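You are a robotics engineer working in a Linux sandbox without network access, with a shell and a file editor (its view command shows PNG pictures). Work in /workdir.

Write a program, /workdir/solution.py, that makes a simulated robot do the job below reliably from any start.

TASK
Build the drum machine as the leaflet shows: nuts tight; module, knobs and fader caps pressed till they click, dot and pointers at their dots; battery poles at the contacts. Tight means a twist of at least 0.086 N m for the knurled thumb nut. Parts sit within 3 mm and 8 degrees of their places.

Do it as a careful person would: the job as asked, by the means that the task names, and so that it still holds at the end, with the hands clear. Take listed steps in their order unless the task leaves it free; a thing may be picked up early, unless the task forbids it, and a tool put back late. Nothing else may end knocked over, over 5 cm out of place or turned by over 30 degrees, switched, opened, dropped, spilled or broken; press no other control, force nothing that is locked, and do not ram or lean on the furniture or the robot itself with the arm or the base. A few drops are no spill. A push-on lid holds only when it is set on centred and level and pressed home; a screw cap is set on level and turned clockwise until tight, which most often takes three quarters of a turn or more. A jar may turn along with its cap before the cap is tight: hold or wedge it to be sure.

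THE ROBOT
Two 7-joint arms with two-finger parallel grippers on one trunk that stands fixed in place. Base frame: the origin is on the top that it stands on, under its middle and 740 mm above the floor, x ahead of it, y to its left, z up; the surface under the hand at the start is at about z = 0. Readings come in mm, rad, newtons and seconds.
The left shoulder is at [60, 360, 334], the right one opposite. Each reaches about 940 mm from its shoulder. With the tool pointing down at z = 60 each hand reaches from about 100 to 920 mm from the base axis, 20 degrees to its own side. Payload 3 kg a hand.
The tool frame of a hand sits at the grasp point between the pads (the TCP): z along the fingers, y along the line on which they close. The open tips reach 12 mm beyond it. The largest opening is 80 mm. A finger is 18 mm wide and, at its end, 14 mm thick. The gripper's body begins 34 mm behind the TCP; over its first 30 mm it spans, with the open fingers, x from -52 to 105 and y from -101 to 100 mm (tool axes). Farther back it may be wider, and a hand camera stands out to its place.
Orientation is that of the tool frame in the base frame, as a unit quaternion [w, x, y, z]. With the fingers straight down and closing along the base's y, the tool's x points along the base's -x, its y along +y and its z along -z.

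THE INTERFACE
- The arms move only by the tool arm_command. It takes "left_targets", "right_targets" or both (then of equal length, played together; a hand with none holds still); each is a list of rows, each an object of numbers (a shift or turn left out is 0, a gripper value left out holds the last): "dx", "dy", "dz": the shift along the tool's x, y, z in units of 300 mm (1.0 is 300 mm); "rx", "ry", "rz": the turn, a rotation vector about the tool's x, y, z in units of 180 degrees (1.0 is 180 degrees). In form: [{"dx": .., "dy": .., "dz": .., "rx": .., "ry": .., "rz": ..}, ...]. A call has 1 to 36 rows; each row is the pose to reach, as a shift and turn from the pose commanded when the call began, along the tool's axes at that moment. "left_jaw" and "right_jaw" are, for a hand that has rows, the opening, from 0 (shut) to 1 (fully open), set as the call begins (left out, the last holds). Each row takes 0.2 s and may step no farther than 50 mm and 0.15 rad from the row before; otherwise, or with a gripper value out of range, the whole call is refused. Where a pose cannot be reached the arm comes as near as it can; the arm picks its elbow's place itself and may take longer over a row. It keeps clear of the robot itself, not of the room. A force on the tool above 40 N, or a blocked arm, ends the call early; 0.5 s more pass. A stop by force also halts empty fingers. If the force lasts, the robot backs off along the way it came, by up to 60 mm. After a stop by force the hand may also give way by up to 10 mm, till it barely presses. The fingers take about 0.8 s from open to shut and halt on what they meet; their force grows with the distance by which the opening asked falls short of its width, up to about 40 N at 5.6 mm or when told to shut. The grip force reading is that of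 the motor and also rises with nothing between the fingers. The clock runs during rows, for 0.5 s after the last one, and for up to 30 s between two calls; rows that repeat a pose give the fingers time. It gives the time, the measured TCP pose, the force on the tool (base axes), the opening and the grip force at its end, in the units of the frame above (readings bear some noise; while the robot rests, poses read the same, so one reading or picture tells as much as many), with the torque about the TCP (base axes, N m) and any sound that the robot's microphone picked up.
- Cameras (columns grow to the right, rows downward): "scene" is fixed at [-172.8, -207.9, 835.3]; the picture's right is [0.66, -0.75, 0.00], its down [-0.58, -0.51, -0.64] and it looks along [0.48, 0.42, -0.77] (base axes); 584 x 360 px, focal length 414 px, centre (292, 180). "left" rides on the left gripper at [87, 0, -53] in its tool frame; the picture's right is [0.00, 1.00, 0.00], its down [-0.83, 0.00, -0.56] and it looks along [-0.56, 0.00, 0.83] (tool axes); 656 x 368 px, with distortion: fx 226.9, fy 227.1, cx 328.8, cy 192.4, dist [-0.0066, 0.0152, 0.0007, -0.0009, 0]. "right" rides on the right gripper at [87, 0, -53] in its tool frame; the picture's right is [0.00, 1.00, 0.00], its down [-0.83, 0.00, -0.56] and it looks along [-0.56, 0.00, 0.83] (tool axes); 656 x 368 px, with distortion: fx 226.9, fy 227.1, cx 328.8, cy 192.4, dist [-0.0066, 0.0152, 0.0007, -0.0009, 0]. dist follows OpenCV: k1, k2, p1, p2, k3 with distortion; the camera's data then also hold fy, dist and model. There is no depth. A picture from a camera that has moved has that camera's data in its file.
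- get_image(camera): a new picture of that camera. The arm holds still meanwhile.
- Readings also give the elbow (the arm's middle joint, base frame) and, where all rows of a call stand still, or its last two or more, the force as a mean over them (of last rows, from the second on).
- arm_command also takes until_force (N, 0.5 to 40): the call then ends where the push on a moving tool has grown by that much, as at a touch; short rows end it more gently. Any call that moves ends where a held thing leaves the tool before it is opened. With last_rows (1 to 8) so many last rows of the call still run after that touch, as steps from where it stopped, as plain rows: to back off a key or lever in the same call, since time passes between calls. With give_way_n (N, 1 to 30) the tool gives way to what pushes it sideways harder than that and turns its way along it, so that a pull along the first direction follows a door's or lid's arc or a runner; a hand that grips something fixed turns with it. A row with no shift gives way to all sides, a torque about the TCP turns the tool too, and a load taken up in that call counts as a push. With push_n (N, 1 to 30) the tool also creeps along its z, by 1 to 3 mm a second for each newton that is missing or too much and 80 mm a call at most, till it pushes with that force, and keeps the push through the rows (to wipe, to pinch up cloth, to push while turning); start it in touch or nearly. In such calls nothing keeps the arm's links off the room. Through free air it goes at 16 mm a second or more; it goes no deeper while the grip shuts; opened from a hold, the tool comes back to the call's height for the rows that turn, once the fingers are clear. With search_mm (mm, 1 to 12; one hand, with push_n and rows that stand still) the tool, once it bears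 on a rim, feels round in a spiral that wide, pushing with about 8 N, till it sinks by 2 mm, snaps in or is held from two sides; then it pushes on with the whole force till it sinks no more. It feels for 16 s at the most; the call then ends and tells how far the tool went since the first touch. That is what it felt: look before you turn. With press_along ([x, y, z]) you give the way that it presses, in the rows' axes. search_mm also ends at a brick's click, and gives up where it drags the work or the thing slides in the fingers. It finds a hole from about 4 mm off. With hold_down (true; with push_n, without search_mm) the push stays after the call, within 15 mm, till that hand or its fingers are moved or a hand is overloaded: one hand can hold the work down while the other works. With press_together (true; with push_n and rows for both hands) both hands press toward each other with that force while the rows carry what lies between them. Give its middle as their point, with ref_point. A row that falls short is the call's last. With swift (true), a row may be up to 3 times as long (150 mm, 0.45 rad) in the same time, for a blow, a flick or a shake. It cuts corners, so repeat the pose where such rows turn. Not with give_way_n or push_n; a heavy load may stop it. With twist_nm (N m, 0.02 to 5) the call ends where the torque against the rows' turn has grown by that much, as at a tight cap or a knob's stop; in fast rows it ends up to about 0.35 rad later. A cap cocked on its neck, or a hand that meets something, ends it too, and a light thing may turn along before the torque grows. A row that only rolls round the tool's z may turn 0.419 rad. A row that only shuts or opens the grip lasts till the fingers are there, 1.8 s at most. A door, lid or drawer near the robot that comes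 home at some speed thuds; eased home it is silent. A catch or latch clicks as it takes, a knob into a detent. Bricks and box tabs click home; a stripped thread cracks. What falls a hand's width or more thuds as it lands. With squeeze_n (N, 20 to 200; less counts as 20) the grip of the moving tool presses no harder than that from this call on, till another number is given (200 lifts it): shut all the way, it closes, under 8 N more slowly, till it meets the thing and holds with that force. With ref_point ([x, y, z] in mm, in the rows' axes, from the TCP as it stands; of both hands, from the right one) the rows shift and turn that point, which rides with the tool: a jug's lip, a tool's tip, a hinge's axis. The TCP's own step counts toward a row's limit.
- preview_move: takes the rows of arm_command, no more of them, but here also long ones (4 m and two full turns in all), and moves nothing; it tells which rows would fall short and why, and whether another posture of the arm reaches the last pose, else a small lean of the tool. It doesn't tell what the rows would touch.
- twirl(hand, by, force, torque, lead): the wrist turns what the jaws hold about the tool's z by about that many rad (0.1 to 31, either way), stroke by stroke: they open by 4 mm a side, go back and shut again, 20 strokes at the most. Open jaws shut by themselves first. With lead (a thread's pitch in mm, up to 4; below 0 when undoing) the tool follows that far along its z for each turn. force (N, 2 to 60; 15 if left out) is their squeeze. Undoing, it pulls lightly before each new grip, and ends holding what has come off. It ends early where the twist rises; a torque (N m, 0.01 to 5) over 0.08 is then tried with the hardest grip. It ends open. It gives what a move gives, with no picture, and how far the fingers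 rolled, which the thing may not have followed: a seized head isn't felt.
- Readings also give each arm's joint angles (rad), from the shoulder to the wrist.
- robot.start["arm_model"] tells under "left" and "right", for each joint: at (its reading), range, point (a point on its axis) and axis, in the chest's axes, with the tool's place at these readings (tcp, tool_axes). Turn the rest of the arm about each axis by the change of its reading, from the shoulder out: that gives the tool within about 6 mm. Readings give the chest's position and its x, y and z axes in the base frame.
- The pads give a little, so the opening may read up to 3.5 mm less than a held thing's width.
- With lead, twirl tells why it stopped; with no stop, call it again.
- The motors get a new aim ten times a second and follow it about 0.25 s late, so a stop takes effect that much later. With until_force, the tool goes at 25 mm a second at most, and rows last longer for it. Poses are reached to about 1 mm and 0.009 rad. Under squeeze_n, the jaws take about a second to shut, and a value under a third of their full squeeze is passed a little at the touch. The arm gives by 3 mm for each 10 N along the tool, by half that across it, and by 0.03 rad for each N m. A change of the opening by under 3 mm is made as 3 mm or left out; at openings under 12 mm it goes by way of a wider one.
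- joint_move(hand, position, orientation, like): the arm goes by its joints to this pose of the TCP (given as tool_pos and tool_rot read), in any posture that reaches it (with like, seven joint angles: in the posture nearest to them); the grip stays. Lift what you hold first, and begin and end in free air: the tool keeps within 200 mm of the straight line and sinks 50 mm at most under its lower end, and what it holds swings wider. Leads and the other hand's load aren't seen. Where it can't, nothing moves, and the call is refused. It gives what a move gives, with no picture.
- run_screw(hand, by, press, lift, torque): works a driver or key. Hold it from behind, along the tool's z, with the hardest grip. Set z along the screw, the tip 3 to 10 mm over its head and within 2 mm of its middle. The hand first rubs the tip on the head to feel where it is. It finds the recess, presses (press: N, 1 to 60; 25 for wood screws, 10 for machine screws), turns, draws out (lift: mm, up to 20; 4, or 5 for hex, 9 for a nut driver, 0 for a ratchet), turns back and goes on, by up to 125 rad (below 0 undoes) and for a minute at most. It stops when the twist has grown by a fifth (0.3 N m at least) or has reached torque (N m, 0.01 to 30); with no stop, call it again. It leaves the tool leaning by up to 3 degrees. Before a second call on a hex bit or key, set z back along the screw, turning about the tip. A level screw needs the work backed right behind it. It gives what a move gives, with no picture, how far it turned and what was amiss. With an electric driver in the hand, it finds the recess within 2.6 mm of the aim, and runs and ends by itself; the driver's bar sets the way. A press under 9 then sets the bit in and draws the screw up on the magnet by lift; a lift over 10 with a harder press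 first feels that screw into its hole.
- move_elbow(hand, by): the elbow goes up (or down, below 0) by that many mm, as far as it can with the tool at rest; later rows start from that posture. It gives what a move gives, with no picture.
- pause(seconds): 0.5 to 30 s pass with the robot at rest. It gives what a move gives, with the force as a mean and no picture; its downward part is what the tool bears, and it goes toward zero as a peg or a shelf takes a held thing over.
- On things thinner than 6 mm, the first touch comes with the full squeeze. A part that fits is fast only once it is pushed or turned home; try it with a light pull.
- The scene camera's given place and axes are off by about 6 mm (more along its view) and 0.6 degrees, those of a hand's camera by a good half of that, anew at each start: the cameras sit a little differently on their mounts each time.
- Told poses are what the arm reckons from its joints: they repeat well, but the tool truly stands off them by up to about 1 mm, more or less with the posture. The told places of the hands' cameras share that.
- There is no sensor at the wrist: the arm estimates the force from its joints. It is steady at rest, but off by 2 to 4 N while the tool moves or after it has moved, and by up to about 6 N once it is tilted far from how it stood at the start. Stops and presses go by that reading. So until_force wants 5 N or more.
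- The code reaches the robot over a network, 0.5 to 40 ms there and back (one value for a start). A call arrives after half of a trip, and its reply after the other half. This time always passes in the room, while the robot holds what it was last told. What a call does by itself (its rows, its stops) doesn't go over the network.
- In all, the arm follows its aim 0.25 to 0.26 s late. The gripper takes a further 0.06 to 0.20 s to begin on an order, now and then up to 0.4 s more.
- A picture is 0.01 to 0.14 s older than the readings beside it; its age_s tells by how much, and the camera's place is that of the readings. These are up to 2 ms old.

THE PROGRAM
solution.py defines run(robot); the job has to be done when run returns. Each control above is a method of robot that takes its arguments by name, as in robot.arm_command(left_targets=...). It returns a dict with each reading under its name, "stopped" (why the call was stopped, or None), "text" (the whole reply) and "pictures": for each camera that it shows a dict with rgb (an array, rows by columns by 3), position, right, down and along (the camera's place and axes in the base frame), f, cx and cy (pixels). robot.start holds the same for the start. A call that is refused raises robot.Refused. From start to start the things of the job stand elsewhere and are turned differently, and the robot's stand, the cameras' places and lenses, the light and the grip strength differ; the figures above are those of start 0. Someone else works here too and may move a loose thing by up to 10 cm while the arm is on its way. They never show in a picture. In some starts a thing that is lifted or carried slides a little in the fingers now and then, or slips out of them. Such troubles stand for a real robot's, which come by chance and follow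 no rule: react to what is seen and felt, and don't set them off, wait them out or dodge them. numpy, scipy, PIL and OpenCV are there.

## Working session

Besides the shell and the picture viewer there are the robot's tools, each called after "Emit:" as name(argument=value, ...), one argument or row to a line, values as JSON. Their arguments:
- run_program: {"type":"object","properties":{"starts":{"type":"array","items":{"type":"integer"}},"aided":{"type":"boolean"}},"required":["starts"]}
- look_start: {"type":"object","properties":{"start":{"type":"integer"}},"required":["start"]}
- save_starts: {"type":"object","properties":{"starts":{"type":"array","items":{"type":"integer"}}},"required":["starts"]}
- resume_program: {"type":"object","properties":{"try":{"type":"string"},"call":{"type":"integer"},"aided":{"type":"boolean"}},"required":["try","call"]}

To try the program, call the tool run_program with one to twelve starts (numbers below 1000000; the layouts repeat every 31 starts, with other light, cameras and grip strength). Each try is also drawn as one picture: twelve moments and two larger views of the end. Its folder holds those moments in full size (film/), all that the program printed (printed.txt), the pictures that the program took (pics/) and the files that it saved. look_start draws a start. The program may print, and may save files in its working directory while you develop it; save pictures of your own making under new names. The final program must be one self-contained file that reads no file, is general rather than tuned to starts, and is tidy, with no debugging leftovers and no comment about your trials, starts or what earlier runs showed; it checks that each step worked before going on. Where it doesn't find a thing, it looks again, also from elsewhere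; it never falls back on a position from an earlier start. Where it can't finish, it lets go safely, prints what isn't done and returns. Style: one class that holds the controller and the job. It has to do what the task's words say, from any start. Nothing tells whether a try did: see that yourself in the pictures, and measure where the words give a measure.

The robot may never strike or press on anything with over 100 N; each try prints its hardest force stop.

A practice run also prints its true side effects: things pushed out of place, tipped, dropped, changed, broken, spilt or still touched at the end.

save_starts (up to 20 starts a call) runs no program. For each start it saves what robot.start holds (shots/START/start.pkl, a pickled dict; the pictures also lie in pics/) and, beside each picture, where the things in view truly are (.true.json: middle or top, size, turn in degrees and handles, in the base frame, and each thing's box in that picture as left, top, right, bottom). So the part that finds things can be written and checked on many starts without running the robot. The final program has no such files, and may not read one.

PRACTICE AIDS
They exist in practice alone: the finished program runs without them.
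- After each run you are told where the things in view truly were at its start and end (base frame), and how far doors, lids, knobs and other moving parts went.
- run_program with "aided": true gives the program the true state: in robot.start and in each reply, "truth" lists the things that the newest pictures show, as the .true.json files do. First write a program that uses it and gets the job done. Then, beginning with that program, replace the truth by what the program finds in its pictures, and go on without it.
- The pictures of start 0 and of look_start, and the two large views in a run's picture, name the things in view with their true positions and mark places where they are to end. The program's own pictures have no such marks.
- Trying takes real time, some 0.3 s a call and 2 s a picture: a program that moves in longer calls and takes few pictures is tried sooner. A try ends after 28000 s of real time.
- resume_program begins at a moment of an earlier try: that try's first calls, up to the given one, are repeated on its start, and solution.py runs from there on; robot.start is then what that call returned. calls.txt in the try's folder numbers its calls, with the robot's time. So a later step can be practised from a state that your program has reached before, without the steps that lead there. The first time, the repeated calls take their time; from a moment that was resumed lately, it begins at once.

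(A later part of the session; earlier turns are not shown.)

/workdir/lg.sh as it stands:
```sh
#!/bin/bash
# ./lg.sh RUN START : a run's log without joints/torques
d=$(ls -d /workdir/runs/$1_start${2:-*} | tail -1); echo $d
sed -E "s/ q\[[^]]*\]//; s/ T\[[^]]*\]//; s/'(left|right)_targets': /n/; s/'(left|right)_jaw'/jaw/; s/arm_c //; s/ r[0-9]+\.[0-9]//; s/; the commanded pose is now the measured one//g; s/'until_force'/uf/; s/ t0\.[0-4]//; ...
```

```bash
cd /workdir && ./lg.sh 041 117 | awk '/^STEP 11 /{f=1} f' | grep -v '^ fit' | cut -c1-190 | head -120
```

```text
STEP 11 nut yellow t1085 real 1515 call 613
 HOVER right [353.62 -69.89 0. ] y-0.0 grip [0.65 2.41 17.74] y-105.0 t12.0 w 29 cost 4.0
 #614 r {n2} -> [230.6 223.5 94.8] y-173.0 t1.6 F[-1.7, 0.6, -0.5] w35.9 g0.1 t1089 
 #615 joint r {} -> [358.3 -52.4 92.6] y-105.1 t11.9 F[-0.9, 1.4, 0.6] w35.9 g0.1 t1092 
 #616 r {n1} -> [358.3 -52.2 92.5] y-105.2 t11.9 F[-0.9, 1.4, 0.9] w35.9 g0.1 t1093 
 #617 pic 110 right hover nut
 #618 r {uf: 12, n4, jaw: 29.1} -> [353.3 -67.2 17.7] y-105.2 t11.9 F[-1.8, -1.3, 1.9] w28.9 g0.1 t1097 
 #619 r {'squeeze_n': 200, n1, jaw: 0.0} -> [353.2 -67.3 17.7] y-105.2 t11.9 F[-1.8, -1.2, 2.0] w16.6 g28.9 t1098 
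 #620 pic 111 right grasp nut
 HELD [0.93 1.99 17.55] y-105.2 t11.9
 #621 r {n2} -> [357.3 -52.4 92.6] y-105.2 t11.9 F[0.0, 0.9, 0.6] w16.6 g28.8 t1099 
RELAY right nut
 #622 joint l {} -> [322.4 791.7 668.8] y54.6 t6.3 F[-1.2, 1.2, 0.3] w36.6 g0.0 t1100 
 #623 joint r {} -> [264.4 -2.7 92.5] y-105.2 t11.9 F[0.0, 0.0, -0.4] w16.6 g28.7 t1102 
 #624 r {n1} -> [264.6 -2.7 92.4] y-105.2 t11.9 F[0.2, -0.1, -0.1] w16.6 g28.8 t1103 
 #625 pic 112 right setdown
 #626 r {uf: 12, n2} -> [261.4 -16.1 27.5] y-105.2 t11.9 F[0.5, 0.2, 0.7] w16.6 g28.5 t1106 
 #627 r {uf: 8, n6} -> [261. -17.9 17.6] y-105.2 t11.8 F[1.3, 0.0, 3.2] w16.6 g29.2 t1108 
 #628 r {n1, jaw: 24.6} -> [261.1 -18.1 16.6] y-105.2 t11.8 F[1.0, -0.4, 0.9] w24.4 g0.1 t1108 
 #629 r {n5} -> [265. -2.5 97.2] y-105.2 t11.8 F[0.0, 3.3, 0.8] w24.4 g0.1 t1110 
 HOVER right [260.07 -19.85 0. ] y-0.0 grip [0. 0. 15.] y-150.0 t0.0 w 29 cost 0.2
 #630 joint r {} -> [259.6 -19.2 90.4] y-150.1 F[-2.0, 0.2, -0.4] w24.4 g0.1 t1112 
 #631 r {n1} -> [259.6 -19.2 90.3] y-149.9 F[-2.0, 0.3, -0.5] w24.4 g0.0 t1113 
 #632 pic 113 right hover nut
 #633 r {uf: 12, n4, jaw: 29.4} -> [259.2 -19.7 14.9] y-149.9 F[0.6, 0.0, 0.1] w29.6 g0.1 t1117 
 #634 r {'squeeze_n': 200, n1, jaw: 0.0} -> [259.2 -19.8 14.8] y-149.9 F[0.4, 0.1, 0.1] w17.0 g29.1 t1118 
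 #635 pic 114 right grasp nut
 HELD [-0.32 -0.46 14.69] y-149.9
 #636 r {n2} -> [259.3 -19.9 90.1] y-149.9 F[0.9, 1.4, 0.0] w12.6 g0.1 t1119 
 REFUSED joint_move {} the nut slipped out of the fingers
TROUBLE attempt the nut slipped out of the fingers @ ['_deliver', '_deliver', '_view_from', '_take_over', '_park', '_travel', '_cover', '_swing', '_call', '_call']
SLIP nut from [259.52 -19.34] at [259.3 -19.9 89.8]
 #637 r {n3} -> [259.4 -20.3 119.8] y-149.9 F[0.6, -0.9, -1.5] w0.0 g23.6 t1121 
SEARCH ('nut', 'yellow') [('right', np.float64(259.4), np.float64(-20.3), 300.0)]
 #638 joint r {} -> [283.3 22.2 210.6] y60.3 t30.0 F[0.4, 3.5, 0.2] w0.0 g22.6 t1125 
 #639 pic 115 right search
NEW nut yellow [376.48 -63.82] 0.77
 TRUTH knurled thumb nut [433.0, -90.0, 6.0] -85.0 0 [0.0, 12.0]
 TRUTH knurled thumb nut [398.0, 379.0, 45.0] 3.0 0 [39.0, 51.0]
 TRUTH knurled thumb nut [375.0, -63.0, 9.0] -86.0 90 [-4.0, 21.0]
 TRUTH knurled thumb nut [192.0, 261.0, 45.0] 108.0 0 [39.0, 51.0]
STEP 11 nut yellow t1125 real 1574 call 639
 HOVER right [376.48 -63.82 0. ] y-0.0 grip [0. 0. 15.] y-90.0 t0.0 w 29 cost 4.0
 #640 joint r {} -> [343.2 -42.5 111.1] y-47.9 F[-0.8, 1.5, 0.8] w0.0 g22.6 t1128 
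 #641 joint r {} -> [376.5 -63.8 90. ] y-90.4 F[-2.4, 1.7, -1.2] w0.0 g22.4 t1130 
 #642 r {n1} -> [376.1 -64. 89.7] y-90.2 F[-1.8, 2.4, -1.3] w0.0 g22.7 t1130 
 #643 pic 116 right hover nut
 #644 joint r {} -> [343. -39.3 94.2] y-62.7 F[0.1, -0.1, -0.4] w0.0 g22.6 t1133 
 #645 joint r {} -> [376.4 -63.4 115.3] y-44.9 F[-0.6, 1.5, -0.1] w0.0 g22.7 t1135 
 #646 r {n1} -> [376.3 -63.3 115.1] y-44.9 F[-0.4, 1.3, -0.1] w0.0 g22.7 t1136 
 #647 pic 117 right examine nut
 #648 joint r {} -> [376.2 -63.9 115. ] y135.1 F[-1.9, -0.1, 0.0] w0.0 g22.5 t1141 
 #649 r {n1} -> [376.1 -63.9 114.9] y135.1 F[-1.9, -0.2, 0.0] w0.0 g22.7 t1142 
 #650 pic 118 right examine nut
 #651 joint r {} -> [376.2 -64. 114.6] y44.9 F[-0.3, 0.6, 0.7] w0.0 g23.0 t1145 
 #652 r {n1} -> [376.3 -64. 114.7] y45.0 F[-0.2, 0.7, 0.8] w0.0 g22.5 t1145 
 #653 pic 119 right examine nut
EXAMINED True nut [374.48 -63.31 9.17] up [-1. 0. 0.01] astray True cpu 1.8
 TRUTH knurled thumb nut [375.0, -63.0, 9.0] -86.0 90 [-4.0, 21.0]
 #654 joint r {} -> [399.3 -34. 92.1] y-130.6 t26.9 F[-1.8, 1.5, 2.6] w0.0 g22.5 t1152 
 #655 r {n1} -> [399.1 -34. 92. ] y-130.7 t26.9 F[-1.7, 1.2, 2.6] w0.0 g22.6 t1153 
 #656 pic 120 right examine nut
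 STRAYPICK right [377.14 -60.21 17.19] y-130.6 t27.0 -27.0 48 32.6 17.3
 #657 r {uf: 12, n4, jaw: 32.6} -> [376.4 -59.7 17.6] y-130.7 t26.9 F[1.6, 2.2, 3.5] w32.9 g0.0 t1157 
 #658 r {'squeeze_n': 200, n1, jaw: 0.0} -> [376.5 -59.6 17.7] y-130.7 t26.9 F[1.4, 2.4, 3.7] w11.8 g29.0 t1158 
 HELD [-8.49 3.56 8.41] y-179.5 t70.6
 #659 r {n3} -> [398.9 -34.6 92.6] y-130.7 t26.9 F[-0.6, 1.2, 1.0] w11.8 g29.2 t1159 
RELAY right nut
 #660 joint r {} -> [240.7 106.5 92.5] y45.3 t47.9 F[0.1, -0.7, 4.2] w11.8 g28.8 t1165 
 #661 r {n1} -> [240.8 106.5 92.5] y45.4 t47.8 F[0.2, -0.5, 3.9] w11.8 g28.6 t1166 
 #662 pic 121 right setdown
 #663 r {uf: 12, n3} -> [207.4 72.3 27. ] y44.8 t47.9 F[2.2, 2.8, 4.1] w11.8 g29.1 t1170 
 #664 r {uf: 8, n7} -> [201.5 65.9 16.4] y44.9 t47.9 F[2.4, 2.2, 3.7] w11.8 g29.3 t1172 
 #665 r {n1, jaw: 19.8} -> [201.5 65.9 16.4] y44.9 t47.9 F[2.3, 2.1, 3.9] w20.0 g0.1 t1173 
 #666 r {n5} -> [244. 108.6 97.1] y44.8 t47.9 F[0.5, 3.9, 5.4] w20.0 g0.0 t1175 
 HOVER right [195.82 61.47 0. ] y-135.5 grip [0. 0. 15.] y-0.0 t0.0 w 29 cost 0.5
 #667 joint l {} -> [326.2 794.9 664.7] y54.6 t5.8 F[-0.6, 1.7, 0.8] w36.6 g0.1 t1176 
 #668 joint r {} -> [195.5 61.4 89.6] y-135.6 F[0.2, 0.3, 0.2] w20.0 g0.1 t1181 
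 #669 r {n1} -> [195.5 61.4 89.5] y-135.7 F[0.0, 0.3, 0.3] w20.0 g0.1 t1182 
 #670 pic 122 right hover nut
 #671 joint r {} -> [195.1 61.3 114.3] y-135.1 F[-0.8, 0.9, -0.9] w20.0 g0.1 t1183 
 #672 r {n1} -> [195.2 61.5 114.3] y-135.1 F[-0.9, 0.8, -0.8] w20.0 g0.0 t1184 
 #673 pic 123 right examine nut
 #674 joint r {} -> [195.7 61.1 114.9] y45.0 F[-2.3, 0.9, 0.9] w20.0 g0.0 t1189 
 #675 r {n1} -> [195.8 61.1 114.9] y45.2 F[-2.2, 0.7, 1.0] w20.0 g0.1 t1190 
 #676 pic 124 right examine nut
 #677 joint r {} -> [195.4 61.7 114.9] y134.8 F[-0.8, -0.1, -1.1] w20.0 g0.0 t1192 
 #678 r {n1} -> [195.4 61.6 114.9] y134.8 F[-0.8, 0.0, -1.1] w20.0 g0.1 t1193 
 #679 pic 125 right examine nut
EXAMINED True nut [195.54 60.2 9.11] up [-0. 1. -0.04] astray True cpu 1.4
 TRUTH knurled thumb nut [197.0, 61.0, 9.0] 45.0 90 [-4.0, 21.0]
 #680 joint l {} -> [329.1 796.1 662.8] y54.6 t5.8 F[-0.9, 2.4, -0.1] w36.6 g0.2 t1196 
 #681 joint r {} -> [165.7 90.6 91.5] y135.0 t30.3 F[-2.1, -0.6, -1.2] w20.0 g0.0 t1197 
 #682 r {n1} -> [165.6 90.4 91.4] y135.2 t30.1 F[-2.0, -0.6, -1.2] w20.0 g0.0 t1198 
 #683 pic 126 right examine nut
 STRAYPICK right [192.34 63.36 16.91] y135.3 t30.0 30.0 -34 29.1 7.0
 #684 r {uf: 12, n4, jaw: 29.1} -> [192.3 63. 16.8] y135.2 t30.1 F[-1.2, -1.0, 1.0] w28.9 g0.2 t1202 
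 #685 r {'squeeze_n': 200, n1, jaw: 0.0} -> [192.2 63.1 16.8] y135.2 t30.1 F[-1.5, -0.5, 1.1] w17.0 g28.7 t1203 
 HELD [-0.29 7.49 1.25] y90.0 t57.4
 #686 r {n3} -> [165.5 89.9 92.4] y135.2 t30.1 F[0.4, -0.4, 0.0] w17.0 g28.7 t1204 
RELAY right nut
TROUBLE attempt there is no room to set the nut down @ ['_fetch', '_right', '_put_aside', '_set_down', '_set_down']
STEP 11 nut yellow t1204 real 1694 call 686
RELAY right nut
 #687 joint r {} -> [219.6 114.9 95. ] y89.8 F[-0.9, -0.6, -0.3] w17.0 g28.8 t1208 
 #688 r {n1} -> [219.4 114.9 94.8] y89.8 F[-0.9, -0.7, -0.4] w17.0 g29.0 t1208 
 #689 pic 127 right setdown
 #690 r {uf: 12, n2} -> [219.4 114.5 29.5] y89.8 F[-0.3, 1.4, -0.5] w17.0 g28.9 t1212 
 #691 r {uf: 8, n6} -> [219.4 115.1 19.7] y89.8 F[-1.3, -0.4, 3.5] w17.0 g28.8 t1214 
 #692 r {n1, jaw: 25.0} -> [219.5 115. 18.9] y89.8 F[-1.0, -0.2, 0.7] w25.2 g0.1 t1215 
 #693 r {n4} -> [219.5 115.1 96.6] y89.8 F[-0.8, 0.8, 0.2] w25.2 g0.0 t1216 
TROUBLE attempt the nut has to be taken anew @ ['_deliver', '_deliver']
Traceback (most recent call last):
 File "solution.py", line 2325, in guard
 return f(*a)
 File "solution.py", line 2052, in _attempt
 self._insert(hand, step, self._deliver(hand, step))
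 ~~~~~~~~~~~~~^^^^^^^^^^^^
 File "solution.py", line 2404, in _deliver
 return super()._deliver(hand, step)
```

```bash
cd /workdir && ./lg.sh 041 119 | awk '/^STEP 3 /{f=1} /^STEP 4 /{f=0} f' | grep -v '^ fit' | cut -c1-170 | head -24; echo ...; ./lg.sh 041 119 | awk '/^STEP 6 /{f=1} /^STEP 7 /{f=0} f' | grep -v '^ fit\|MOVED' | awk '/#262/{f=1} f' | cut -c1-200 | head -110
```

```text
STEP 3 pad yellow t231 real 280 call 132
 HOVER right [374.23 -66.44 -0. ] y24.0 grip [0. 0. 23.] y90.0 t0.0 w 42 cost 0.2
 #133 joint r {} -> [373.8 -66.8 98.5] y113.7 F[0.6, 0.4, 0.6] w32.7 g0.2 t233 
 #134 r {n1} -> [373.8 -66.6 98.3] y113.9 F[0.8, 0.5, 0.6] w32.7 g0.0 t234 
 #135 pic 34 right hover pad
 #136 r {uf: 12, n4, jaw: 42.0} -> [374.2 -67. 23.1] y113.0 F[0.5, -1.1, 0.6] w41.8 g0.1 t238 
 #137 r {'squeeze_n': 200, n1, jaw: 0.0} -> [374.2 -67. 23. ] y113.0 F[0.4, -1.1, 0.5] w0.0 g21.9 t239 
TROUBLE attempt the fingers did not shut on the pad @ ['_fetch', '_pick_up', '_pick_up', '_grasp', '_grasp']
 #138 r {n1, jaw: 5.0} -> [374.2 -67. 23. ] y113.0 F[0.4, -1.1, 0.6] w4.2 g0.1 t240 
 #139 r {n4} -> [373.5 -67.1 96.7] y113.0 F[1.4, -1.3, -0.7] w4.2 g0.0 t241 
STEP 3 pad yellow t241 real 290 call 139
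 HOVER right [373.92 -66.68 0. ] y22.9 grip [0. 0. 23.] y-90.0 t0.0 w 42 cost 0.4
 #140 joint r {} -> [374.5 -67.2 97.8] y-67.0 F[1.6, -0.9, -0.1] w4.2 g0.2 t246 
 #141 r {n1} -> [374.5 -67.2 97.8] y-67.0 F[1.5, -1.0, 0.1] w4.2 g0.0 t247 
 #142 pic 35 right hover pad
GONE pad yellow [373.92 -66.68]
NEW pad yellow [452.46 -93.32] 0.87
 HOVER right [452.46 -93.32 0. ] y24.0 grip [0. 0. 23.] y-0.0 t0.0 w 42 cost 0.2
 #143 joint r {} -> [452.5 -93.6 97.6] y24.0 F[-0.1, -0.9, 0.5] w4.2 g0.1 t250 
 #144 r {n1} -> [452.4 -93.6 97.6] y23.9 F[-0.1, -0.9, 0.5] w4.2 g0.1 t251 
 #145 pic 36 right hover pad
 #146 r {uf: 12, n4, jaw: 42.0} -> [450.6 -92.8 22.8] y20.7 F[0.3, -0.6, 1.0] w42.2 g0.0 t255 
 #147 r {'squeeze_n': 200, n1, jaw: 0.0} -> [450.6 -92.8 22.9] y20.7 F[0.4, -1.1, 1.0] w27.7 g28.6 t256 
 #148 pic 37 right grasp pad
...
 #262 l {uf: 12, n4, jaw: 42.0} -> [175.7 -282.3 21. ] y-103.4 t26.6 F[-1.6, 1.6, -0.6] w42.2 g0.0 t431 left hand out of reach, approached as far as the arm can: row 3 (row 3: the arm would meet the r
 #263 l {'squeeze_n': 200, n1, jaw: 0.0} -> [175.8 -282.3 21.3] y-103.4 t26.8 F[-0.9, 1.8, -0.4] w27.7 g28.2 t432 
 #264 pic 62 left grasp pad
 HELD [18.45 -1.46 20.28] y-179.9 t26.8
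 #265 l {n2} -> [182.9 -249.9 92.3] y-103.4 t26.6 F[-0.4, 1.0, -1.3] w27.7 g28.3 t433 
RELAY left pad
 #266 l {n1} -> [207.8 -240.4 91.7] y-103.4 t26.7 F[-0.5, 0.5, -1.8] w27.7 g28.1 t434 
 REFUSED joint_move {} the pad slipped out of the fingers
TROUBLE attempt the pad slipped out of the fingers @ ['_fetch', '_set_down', '_set_down', '_view_from', '_travel', '_cover', '_swing', '_call', '_call']
SLIP pad from [170.1 -299.91] at [261.8 -216.9 92.6]
SEARCH ('pad', 'blue') [('left', np.float64(261.8), np.float64(-216.9), 300.0)]
 #267 joint l {} -> [286.2 -259.1 210.8] y-59.9 t29.9 F[-1.4, 1.5, 2.0] w0.0 g21.3 t438 
 #268 pic 63 left search
NEW pad blue [232.99 -276.77] 0.92
STEP 6 pad blue t438 real 543 call 268
 HOVER left [232.99 -276.77 -0. ] y-0.0 grip [0. 4.96 22.43] y-90.0 t20.0 w 42 cost 4.3
 #269 joint r {} -> [301.1 -769.7 689.9] y-54.5 t6.6 F[2.0, -2.2, 0.8] w32.7 g0.1 t441 
 #270 joint l {} -> [278.9 -284.9 140.6] y-70.4 t13.2 F[-1.1, 2.8, 0.4] w0.0 g21.6 t443 
 #271 l {n5} -> [233.2 -245.4 98.3] y-90.1 t20.3 F[-1.8, -0.1, -1.2] w0.0 g21.6 t444 
 #272 l {n1} -> [233.1 -246.4 97.2] y-90.1 t20.0 F[1.1, 2.1, -0.3] w0.0 g21.5 t445 
 #273 pic 64 left hover pad
 #274 joint r {} -> [295.9 -762. 696.7] y-54.5 t6.6 F[1.3, -1.3, 0.3] w32.7 g0.0 t446 
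 #275 joint l {} -> [232.5 -276.6 115.3] y179.9 F[-1.2, 1.1, -1.3] w0.0 g21.6 t449 
 #276 l {n1} -> [232.6 -276.6 115.4] y-180.0 F[-1.0, 1.1, -1.1] w0.0 g21.5 t450 
 #277 pic 65 left examine pad
 #278 joint r {} -> [306.1 -776.6 682.9] y-54.3 t7.0 F[0.9, 0.9, 0.4] w32.7 g0.0 t451 
 #279 l {n2} -> [232.2 -273.4 114.6] y-171.7 F[-1.9, 1.2, -0.8] w0.0 g21.6 t452 
 #280 joint l {} -> [233.1 -249.3 115.2] y-106.3 F[-2.1, 0.8, -0.2] w0.0 g21.6 t454 
 #281 l {n18} -> [233.1 -220.6 115. ] y-32.8 F[-2.0, -1.2, -1.8] w0.0 g21.1 t458 
 #282 l {n8} -> [232.8 -206.4 115.5] y0.2 F[-0.6, 0.3, -0.9] w0.0 g21.8 t460 
 #283 l {n1} -> [232.9 -206.5 115.5] y-0.0 F[-0.6, 0.3, -0.9] w0.0 g21.4 t461 
 #284 pic 66 left examine pad
 #285 joint l {} -> [232.9 -205.7 113.8] y-25.7 F[0.3, 1.2, -0.4] w0.0 g21.0 t462 
 #286 l {n15} -> [232.8 -207.1 115. ] y-90.2 F[-1.8, 0.2, -1.2] w0.0 g20.7 t466 
 #287 l {n1} -> [232.7 -207. 114.8] y-89.9 F[-2.0, 0.8, -1.6] w0.0 g21.5 t467 
 #288 pic 67 left examine pad
EXAMINED True pad [234.21 -274.72 9.34] up [0. -0.02 -1. ] astray True cpu 1.8
 #289 joint l {} -> [235.3 -230.3 96.7] y87.8 t30.0 F[-0.6, 1.2, -2.0] w0.0 g21.4 t474 
 #290 l {n1} -> [235.3 -230.3 96.8] y87.9 t30.0 F[-0.8, 1.2, -2.1] w0.0 g21.5 t475 
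 #291 pic 68 left examine pad
 STRAYPICK left [234.49 -267.48 21.9 ] y87.8 t30.0 30.0 -34 46.0 12.1
 #292 l {uf: 12, n4, jaw: 46.0} -> [234.3 -267.1 21.6] y87.9 t29.9 F[-1.6, 1.4, 0.7] w46.4 g0.0 t479 
 #293 l {'squeeze_n': 200, n1, jaw: 0.0} -> [234.5 -267.3 22.7] y87.9 t30.0 F[-0.9, 1.0, -0.8] w31.9 g28.2 t480 STOP stopped in row 1 (left hand): the force on the tool passed its limit at 40 N stops 
 HELD [0.02 7.16 -4.71] y-90.1 t28.9
 #294 l {n3} -> [236.2 -229.8 96.4] y87.9 t29.9 F[-0.4, 1.2, -2.6] w31.9 g27.8 t481 stops so far: 1, the hardest at 40 N
RELAY left pad
 #295 joint l {} -> [461.5 356.4 167. ] y-169.6 F[-0.3, -0.4, -1.3] w31.9 g28.1 t486 stops so far: 1, the hardest at 40 N
 #296 joint l {} -> [550.3 510.3 105.2] y-135.1 t33.9 F[-1.9, 0.8, -0.1] w31.9 g27.7 t488 stops so far: 1, the hardest at 40 N
 #297 l {n1} -> [549.9 510.3 104.9] y-134.9 t34.1 F[-1.3, 1.3, -0.1] w31.9 g28.3 t489 stops so far: 1, the hardest at 40 N
 #298 pic 69 left setdown
 #299 l {uf: 12, n2} -> [524.3 484.4 40.3] y-134.9 t34.1 F[-0.9, 2.5, -0.1] w31.9 g27.9 t493 stops so far: 1, the hardest at 40 N
 #300 l {uf: 8, n7} -> [520.1 480.5 29.2] y-135.0 t33.9 F[0.5, 2.8, 1.5] w31.9 g27.9 t495 stops so far: 1, the hardest at 40 N
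 #301 l {n1, jaw: 39.9} -> [520.1 480.5 29.1] y-135.0 t33.9 F[0.1, 2.4, 0.9] w39.9 g0.0 t496 stops so far: 1, the hardest at 40 N
 #302 l {n4} -> [546.6 507.3 97.1] y-135.0 t33.9 F[-2.7, 0.2, -0.9] w39.9 g0.2 t497 stops so far: 1, the hardest at 40 N
 HOVER left [513.96 474.29 0. ] y-44.9 grip [0. 0. 23.] y-0.0 t0.0 w 42 cost 0.3
 #303 joint l {} -> [514.4 474.2 98. ] y-45.0 F[0.4, 2.6, -0.1] w39.9 g0.0 t500 stops so far: 1, the hardest at 40 N
 #304 l {n1} -> [514.3 474.1 98. ] y-45.0 F[0.3, 2.3, 0.2] w39.9 g0.0 t501 stops so far: 1, the hardest at 40 N
 #305 pic 70 left hover pad
 #306 joint l {} -> [506.9 461.4 115. ] y-90.0 F[-1.4, 1.3, -2.5] w39.9 g0.1 t503 stops so far: 1, the hardest at 40 N
 #307 l {n1} -> [506.9 461.5 115.1] y-89.8 F[-1.3, 1.0, -2.2] w39.9 g0.1 t504 stops so far: 1, the hardest at 40 N
 #308 pic 71 left examine pad
 #309 joint l {} -> [506.6 461. 115.1] y89.9 F[-2.3, 0.6, -1.4] w39.9 g0.0 t509 stops so far: 1, the hardest at 40 N
 #310 l {n1} -> [506.6 460.9 115.1] y89.9 F[-2.1, 0.5, -1.2] w39.9 g0.1 t509 stops so far: 1, the hardest at 40 N
 #311 pic 72 left examine pad
 #312 joint l {} -> [506.9 461.2 115. ] y0.0 F[-1.1, 2.7, -1.5] w39.9 g0.1 t512 stops so far: 1, the hardest at 40 N
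 #313 l {n1} -> [507. 461.3 115.1] y0.1 F[-1.2, 2.5, -1.6] w39.9 g0.1 t513 stops so far: 1, the hardest at 40 N
 #314 pic 73 left examine pad
EXAMINED True pad [505.57 464.71 9.77] up [-0.01 0.02 -1. ] astray True cpu 1.5
 TRUTH blue drum pad [505.0, 464.0, 9.0] -134.0 180 [0.0, 18.0]
 #315 joint l {} -> [496. 452.3 119.2] y17.7 F[-0.5, 1.1, -1.9] w39.9 g0.1 t517 stops so far: 1, the hardest at 40 N
 #316 joint l {} -> [478. 436.3 95. ] y46.3 t27.1 F[-1.8, 0.9, -1.0] w39.9 g0.0 t519 stops so far: 1, the hardest at 40 N
 #317 l {n1} -> [478.4 436.7 95. ] y46.3 t26.9 F[-1.0, 0.0, -1.3] w39.9 g0.1 t520 stops so far: 1, the hardest at 40 N
 #318 pic 74 left examine pad
 STRAYPICK left [501.81 460.77 20.46] y46.3 t27.0 -27.0 48 46.3 5.1
 #319 l {uf: 12, n4, jaw: 46.3} -> [501.7 461. 20.2] y46.3 t27.0 F[-1.8, 0.0, 1.4] w46.0 g0.1 t524 stops so far: 1, the hardest at 40 N
 #320 l {'squeeze_n': 200, n1, jaw: 0.0} -> [501.7 461. 20.2] y46.3 t27.1 F[-1.3, 0.0, 1.1] w31.9 g27.8 t525 stops so far: 1, the hardest at 40 N
 HELD [-5.51 -0.03 -1.55] y-180.0 t28.0
 #321 l {n3} -> [478.2 435.7 95. ] y46.3 t26.9 F[0.2, 3.0, 0.9] w31.9 g27.6 t526 stops so far: 1, the hardest at 40 N
RELAY left pad
 #322 joint l {} -> [473.3 439.9 104.8] y39.6 F[-1.1, 0.8, -1.0] w31.9 g27.8 t530 stops so far: 1, the hardest at 40 N
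 #323 joint l {} -> [499.2 480.5 99.6] y-44.8 t47.9 F[-3.6, 0.8, 0.1] w31.9 g28.0 t532 stops so far: 1, the hardest at 40 N
 #324 l {n1} -> [499.1 480.4 99.6] y-44.8 t47.9 F[-3.5, 0.7, 0.0] w31.9 g28.4 t533 stops so far: 1, the hardest at 40 N
 #325 pic 75 left setdown
 #326 l {uf: 12, n3} -> [465.6 515.1 34.8] y-44.7 t47.9 F[-2.2, 2.1, 1.9] w31.9 g28.2 t537 stops so far: 1, the hardest at 40 N
 #327 l {uf: 8, n7} -> [459.9 520.7 23.9] y-44.7 t47.9 F[-2.1, 2.8, 1.6] w31.9 g28.3 t539 stops so far: 1, the hardest at 40 N
 #328 l {n1, jaw: 39.9} -> [459.9 520.6 23.9] y-45.3 t47.9 F[-2.8, 2.6, 1.8] w40.3 g0.0 t540 stops so far: 1, the hardest at 40 N
 #329 l {n5} -> [498. 481.9 96.9] y-44.9 t48.0 F[-2.9, 1.7, 2.2] w40.3 g0.1 t541 stops so far: 1, the hardest at 40 N
 HOVER left [453.56 526.65 0. ] y-43.9 grip [0. 0. 23.] y-0.0 t0.0 w 42 cost 0.3
 #330 joint l {} -> [453.7 527. 98.4] y-43.9 F[-0.5, 0.7, -0.6] w40.3 g0.1 t544 stops so far: 1, the hardest at 40 N
 #331 l {n1} -> [453.6 526.5 98.2] y-43.9 F[-0.3, 0.6, -1.4] w40.3 g0.0 t544 stops so far: 1, the hardest at 40 N
 #332 pic 76 left hover pad
 #333 l {uf: 12, n4, jaw: 42.0} -> [454.8 527.7 22.7] y-43.9 F[-0.5, 1.0, 0.5] w42.9 g0.2 t548 stops so far: 1, the hardest at 40 N
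 #334 l {'squeeze_n': 200, n1, jaw: 0.0} -> [454.8 527.7 22.7] y-43.9 F[-0.7, 0.7, 0.5] w32.3 g28.0 t550 stops so far: 1, the hardest at 40 N
 #335 pic 77 left grasp pad
 HELD [-1.37 0.27 25.02] y0.0
 #336 l {n2} -> [454.6 527.6 97.8] y-43.9 F[0.5, 0.9, -0.6] w32.3 g28.1 t550 stops so far: 1, the hardest at 40 N
 #337 joint l {} -> [242.2 94.8 100.4] y-84.9 F[-0.3, 1.1, 0.2] w31.9 g28.3 t554 stops so far: 1, the hardest at 40 N
 #338 l {n1} -> [242.5 94.9 100.3] y-84.9 t0.5 F[-0.3, 0.9, 0.3] w31.9 g27.9 t554 stops so far: 1, the hardest at 40 N
 #339 pic 78 left seat pad
 HOLD pad [0.5 0.04 1.99 0. 0. 0. ]
 #340 l {uf: 12, n3} -> [242.8 95.7 65.8] y-84.4 F[-0.5, -0.1, 2.3] w31.9 g28.3 t557 STOP stopped in row 3 (left hand): TOUCH | stopped in row 3 (left hand): the force on the tool changed by as much a
 INSERTED pad foot-rest 10.2 off [0. 0.32 14.67 -0.03 -0.13 0.12]
TROUBLE attempt the left hand did not arrive: stopped in row 3 (left hand): TOUCH 
 #341 l {n3} -> [242.6 95.6 97.1] y-84.4 t0.5 F[-0.8, 1.6, -2.0] w31.9 g28.1 t558 stops so far: 1, the hardest at 40 N
STEP 6 pad blue t558 real 689 call 341
 #342 joint l {} -> [320.2 -132.9 244.7] y-163.6 F[-1.0, 0.6, -2.4] w31.9 g27.9 t561 stops so far: 1, the hardest at 40 N
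 REFUSED joint_move {} joint_move was refused: it found no way there; nothing moved
 #343 joint l {} -> [253.3 86.2 99.3] y100.5 t1.1 F[0.2, 0.8, -0.1] w31.9 g28.3 t564 stops so far: 1, the hardest at 40 N
 #344 l {n1} -> [243.7 92.9 98.5] y95.5 F[-0.9, -0.1, -0.7] w31.9 g27.6 t565 stops so far: 1, the hardest at 40 N
 #345 l {n1} -> [243.4 92.7 98.5] y95.5 F[-0.4, -0.2, -0.3] w31.9 g28.2 t566 stops so far: 1, the hardest at 40 N
```

```bash
cd /workdir && sed -i 's/s\/ (the readings are from after the stop)\/\//&/' lg.sh && sed -i 's|s/ \\(the readings are from after the stop\\)//|s/ \\(the readings are from after the stop\\)//; s/ *stops so far: [^\|]*//|' lg.sh && ./lg.sh 041 119 | awk '/#345 /{f=1} /^STEP 7 /{f=0} f' | grep -v '^ fit\|MOVED' | grep -v '{n1} ->' | cut -c1-150 | head -90; cat tmp/t54.py
```

```text
 #346 pic 79 left seat pad
 HOLD pad [-0.75 -0.07 0.16 0. -0. 0. ]
 #347 l {uf: 12, n3} -> [244.2 92. 65.9] y95.5 F[-1.8, 0.4, 4.1] w31.9 g28.1 t568 STOP stopped in row 3 (left hand): TOUCH | stopped in row 3 (left ha
 INSERTED pad foot-rest 10.7 off [-0.09 -0.92 15.18 0.01 -0.17 0.2 ]
TROUBLE attempt the left hand did not arrive: stopped in row 3 (left hand): TOUCH 
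 #348 l {n3} -> [244.4 92.6 96.7] y95.5 F[-1.8, 0.9, -2.0] w31.9 g27.9 t570
STEP 6 pad blue t570 real 711 call 348
RELAY left pad
 #349 joint l {} -> [470.4 471.2 143.3] y-135.0 t0.6 F[-0.8, -0.2, -1.0] w31.9 g27.9 t575
 #350 joint l {} -> [400.6 540.7 97.3] y-135.1 F[0.2, -0.7, -0.2] w31.9 g28.1 t578
 #352 pic 80 left setdown
 #353 l {uf: 12, n2} -> [400.4 541.3 33.9] y-135.1 F[-1.6, 0.8, 5.9] w31.9 g27.8 t582
 #354 l {uf: 8, n6} -> [400.5 541.4 34. ] y-135.1 F[-2.0, 0.3, 0.8] w31.9 g28.0 t583 STOP stopped in row 3 (left hand): TOUCH | stopped in row 3 (left
 #355 l {n1, jaw: 39.9} -> [400.5 541.4 34. ] y-135.1 F[-1.7, 0.5, -0.2] w40.3 g0.2 t585
 #356 l {n4} -> [399.6 541.7 96.3] y-135.1 F[-2.0, 1.0, -1.3] w40.3 g0.0 t586
TROUBLE attempt the pad has to be taken anew @ ['_deliver', '_deliver']
STEP 6 pad blue t586 real 737 call 356
 HOVER left [400.21 539.77 0. ] y-135.1 grip [0. 0. 23.] y-0.0 t0.0 w 42 cost 0.0
 #357 joint l {} -> [400.4 539.5 97.5] y-135.1 F[-0.4, 2.0, -1.2] w40.3 g0.1 t587
 #359 pic 81 left hover pad
 #360 joint l {} -> [389.7 531.3 114.9] y-89.8 F[-0.1, 1.2, -1.9] w40.3 g0.1 t590
 #362 pic 82 left examine pad
 #363 joint l {} -> [390. 531.2 114.7] y89.8 F[-0.1, -0.6, -0.2] w40.3 g0.1 t596
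 #365 pic 83 left examine pad
 #366 joint l {} -> [389.8 531. 115. ] y-0.1 F[0.0, 0.7, -1.7] w40.3 g0.1 t599
 #368 pic 84 left examine pad
EXAMINED True pad [397.42 538.23 16.07] up [-0.99 0.01 -0.13] astray True cpu 1.6
 TRUTH blue drum pad [397.0, 538.0, 16.0] 45.0 100 [-2.0, 34.0]
 #369 joint l {} -> [385.2 526.2 99.6] y45.1 t12.2 F[-0.6, 1.8, 0.0] w40.3 g0.1 t605
 #371 pic 85 left examine pad
 STRAYPICK left [396.1 536.91 24.87] y44.9 t12.0 -12.0 48 46.2 6.9
 #372 l {uf: 12, n4, jaw: 46.2} -> [395.3 537. 24.5] y45.1 t12.2 F[0.6, 0.5, 1.9] w46.0 g0.1 t610
 #373 l {'squeeze_n': 200, n1, jaw: 0.0} -> [395.4 536.9 24.6] y45.1 t12.2 F[-0.5, 0.3, 1.1] w32.3 g28.2 t611
 HELD [-8.15 0.53 5.34] y-0.4 t70.4
 #374 l {n2} -> [384.9 525.9 99.6] y45.1 t12.2 F[-0.3, 0.0, -0.8] w32.3 g27.9 t612
RELAY left pad
 REFUSED joint_move {} joint_move was refused: it found no way there; nothing moved
 REFUSED joint_move {} joint_move was refused: it found no way there; nothing moved
 #375 l {n18} -> [478.6 510.8 91. ] y-39.3 t44.1 F[-1.9, 1.9, 0.8] w32.3 g27.6 t619
 #376 l {n2} -> [486.8 493.3 95.3] y-45.1 t48.1 F[-2.5, 3.6, 2.1] w32.3 g27.8 t620
 #378 pic 86 left setdown
 #379 l {uf: 12, n3} -> [451.9 528.3 29.7] y-45.0 t48.0 F[-2.2, 1.6, 3.8] w32.3 g28.2 t624
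 #380 l {uf: 8, n7} -> [446.4 533.8 19.4] y-45.1 t48.0 F[-0.4, 2.2, 3.3] w32.3 g28.3 t626
 #381 l {n1, jaw: 40.3} -> [446.4 533.8 19.4] y-45.1 t48.0 F[-0.9, 1.7, 1.9] w40.3 g0.0 t628
 #382 l {n5} -> [487.2 493. 96.7] y-45.1 t48.0 F[-3.1, 0.9, 0.7] w40.3 g0.0 t629
 HOVER left [441.68 537.89 0. ] y134.4 grip [-0. -0. 17.8] y180.0 t0.0 w 42 cost 1.9
 #383 joint l {} -> [441.5 538.2 93. ] y-45.4 F[0.9, 0.4, -1.1] w40.3 g0.1 t633
 #385 pic 87 left hover pad
 #386 joint l {} -> [448. 533.1 115.2] y-90.0 F[-1.2, 1.7, -2.5] w40.3 g0.1 t636
 #388 pic 88 left examine pad
 #389 joint l {} -> [447.8 532.8 114.8] y90.0 F[-2.2, 1.4, -1.2] w40.3 g0.1 t641
 #391 pic 89 left examine pad
 #392 joint l {} -> [448. 533. 114.5] y-0.1 F[-1.5, 0.2, -0.7] w40.3 g0.0 t645
 #394 pic 90 left examine pad
EXAMINED True pad [445.04 535.83 9.87] up [-0.02 -0.02 -1. ] astray True cpu 1.6
 TRUTH blue drum pad [445.0, 536.0, 9.0] -45.0 180 [0.0, 18.0]
 #395 joint l {} -> [423.7 556.8 95.8] y-44.8 t20.1 F[1.2, -0.5, -0.3] w40.3 g0.0 t651
 #397 pic 91 left examine pad
 STRAYPICK left [442.15 538.74 21.15] y-45.1 t20.0 -20.0 48 46.4 4.5
 #398 l {uf: 12, n4, jaw: 46.4} -> [441.9 538.4 20.9] y-44.8 t20.0 F[-0.7, 0.0, -1.2] w46.4 g0.0 t656
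 #399 l {'squeeze_n': 200, n1, jaw: 0.0} -> [441.7 538.6 21.4] y-44.8 t20.0 F[0.0, 1.2, 0.9] w31.9 g28.3 t657
 HELD [-0.68 -4.6 -2.61] y-90.3 t21.4
 #400 l {n2} -> [424. 556.2 95.5] y-44.8 t20.1 F[-0.1, 0.2, -0.8] w31.9 g28.7 t658
RELAY left pad
 #401 joint l {} -> [499.5 479.9 100.5] y-45.1 t47.8 F[-4.1, 0.2, 1.9] w31.9 g27.7 t664
 #403 pic 92 left setdown
 #404 l {uf: 12, n3} -> [465.8 513.8 35.6] y-45.1 t47.8 F[-2.1, 2.2, 2.4] w31.9 g28.0 t668
 #405 l {uf: 8, n7} -> [459.8 519.1 24.5] y-45.1 t47.6 F[-2.5, 2.7, 2.6] w31.9 g27.9 t670
 #406 l {n1, jaw: 39.9} -> [459.8 519.1 24.4] y-45.1 t47.6 F[-2.9, 2.7, 2.5] w39.9 g0.1 t671
 #407 l {n5} -> [498. 480.9 97.1] y-45.1 t47.6 F[-3.2, 3.8, 1.6] w39.9 g0.0 t673
 HOVER left [453.73 525.78 0. ] y45.9 grip [0. 0. 17.8] y0.0 t0.0 w 42 cost 1.9
 #408 joint l {} -> [453.5 526.2 92.4] y45.9 F[-2.4, -0.6, -1.2] w39.9 g0.0 t677
 #410 pic 93 left hover pad
 #411 joint l {} -> [462.1 530.2 115.2] y90.0 F[-2.5, 0.7, -1.7] w39.9 g0.1 t680
 #413 pic 94 left examine pad
 #414 joint l {} -> [461.9 530.4 115.1] y-90.2 F[-0.3, 1.4, -1.0] w39.9 g0.0 t685
 #416 pic 95 left examine pad
 #417 joint l {} -> [462.1 530.3 114.7] y-0.2 F[-2.3, 0.9, -1.1] w39.9 g0.1 t689
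 #419 pic 96 left examine pad
EXAMINED True pad [456.1 524.3 16.18] up [0.01 0.99 -0.15] astray True cpu 1.6
 TRUTH blue drum pad [456.0, 524.0, 16.0] -46.0 100 [-2.0, 34.0]
 #420 joint l {} -> [432.1 548.7 97.7] y-46.1 t20.0 F[-0.5, 0.6, -0.4] w39.9 g0.0 t695
 #422 pic 97 left examine pad
 STRAYPICK left [450.08 530.61 22.58] y-46.4 t20.0 -20.0 48 42.2 2.9
 #423 l {uf: 12, n4, jaw: 42.2} -> [449.3 530.4 22.6] y-46.1 t20.0 F[-0.4, 0.4, -0.8] w42.9 g0.1 t700
 #424 l {'squeeze_n': 200, n1, jaw: 0.0} -> [449.3 530.4 22.5] y-46.1 t20.0 F[-0.6, -0.1, -0.5] w28.5 g28.2 t702
 HELD [0.76 7.58 16.88] y89.5 t78.4
 #425 l {n2} -> [432.2 549.1 98. ] y-46.2 t20.0 F[-0.2, 1.4, -2.0] w28.5 g27.9 t702
RELAY left pad
 #426 joint l {} -> [497.3 481.7 102.1] y-45.1 t48.0 F[-3.8, 1.8, 1.1] w28.5 g27.9 t708
from off import *
# t54.py RUN s:i,j@x,y,z ... big crops round a point, with the case's works drawn
run=int(sys.argv[1]); ims=[]
for a in sys.argv[2:]:
    a,c=a.split('@'); c=np.array(eval(c),float); s,ii=a.split(':'); b,V=rworld(run,int(s))
    for i in map(int,ii.split(',')):
        v=V[i]; P=b._apply(v.case,np.vstack([b._ring(6,0,x,y,52)[::3] for x,y in SHAFTS]))
        im=crop(b,v,c,half=65,s=2.6,g=.8,pts=[(P,(0,255,0))]); cv2.putText(im,f'{s}:{i} {v.tag}',(3,14),0,.45,(255,255,255)); ims.append(im)
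n=min(4,len(ims)); ims+= [np.zeros_like(ims[0])]*(-len(ims)%n)
cv2.imwrite('/workdir/tmp/a.png',np.vstack([np.hstack(ims[i:i+n]) for i in range(0,len(ims),n)]))
```

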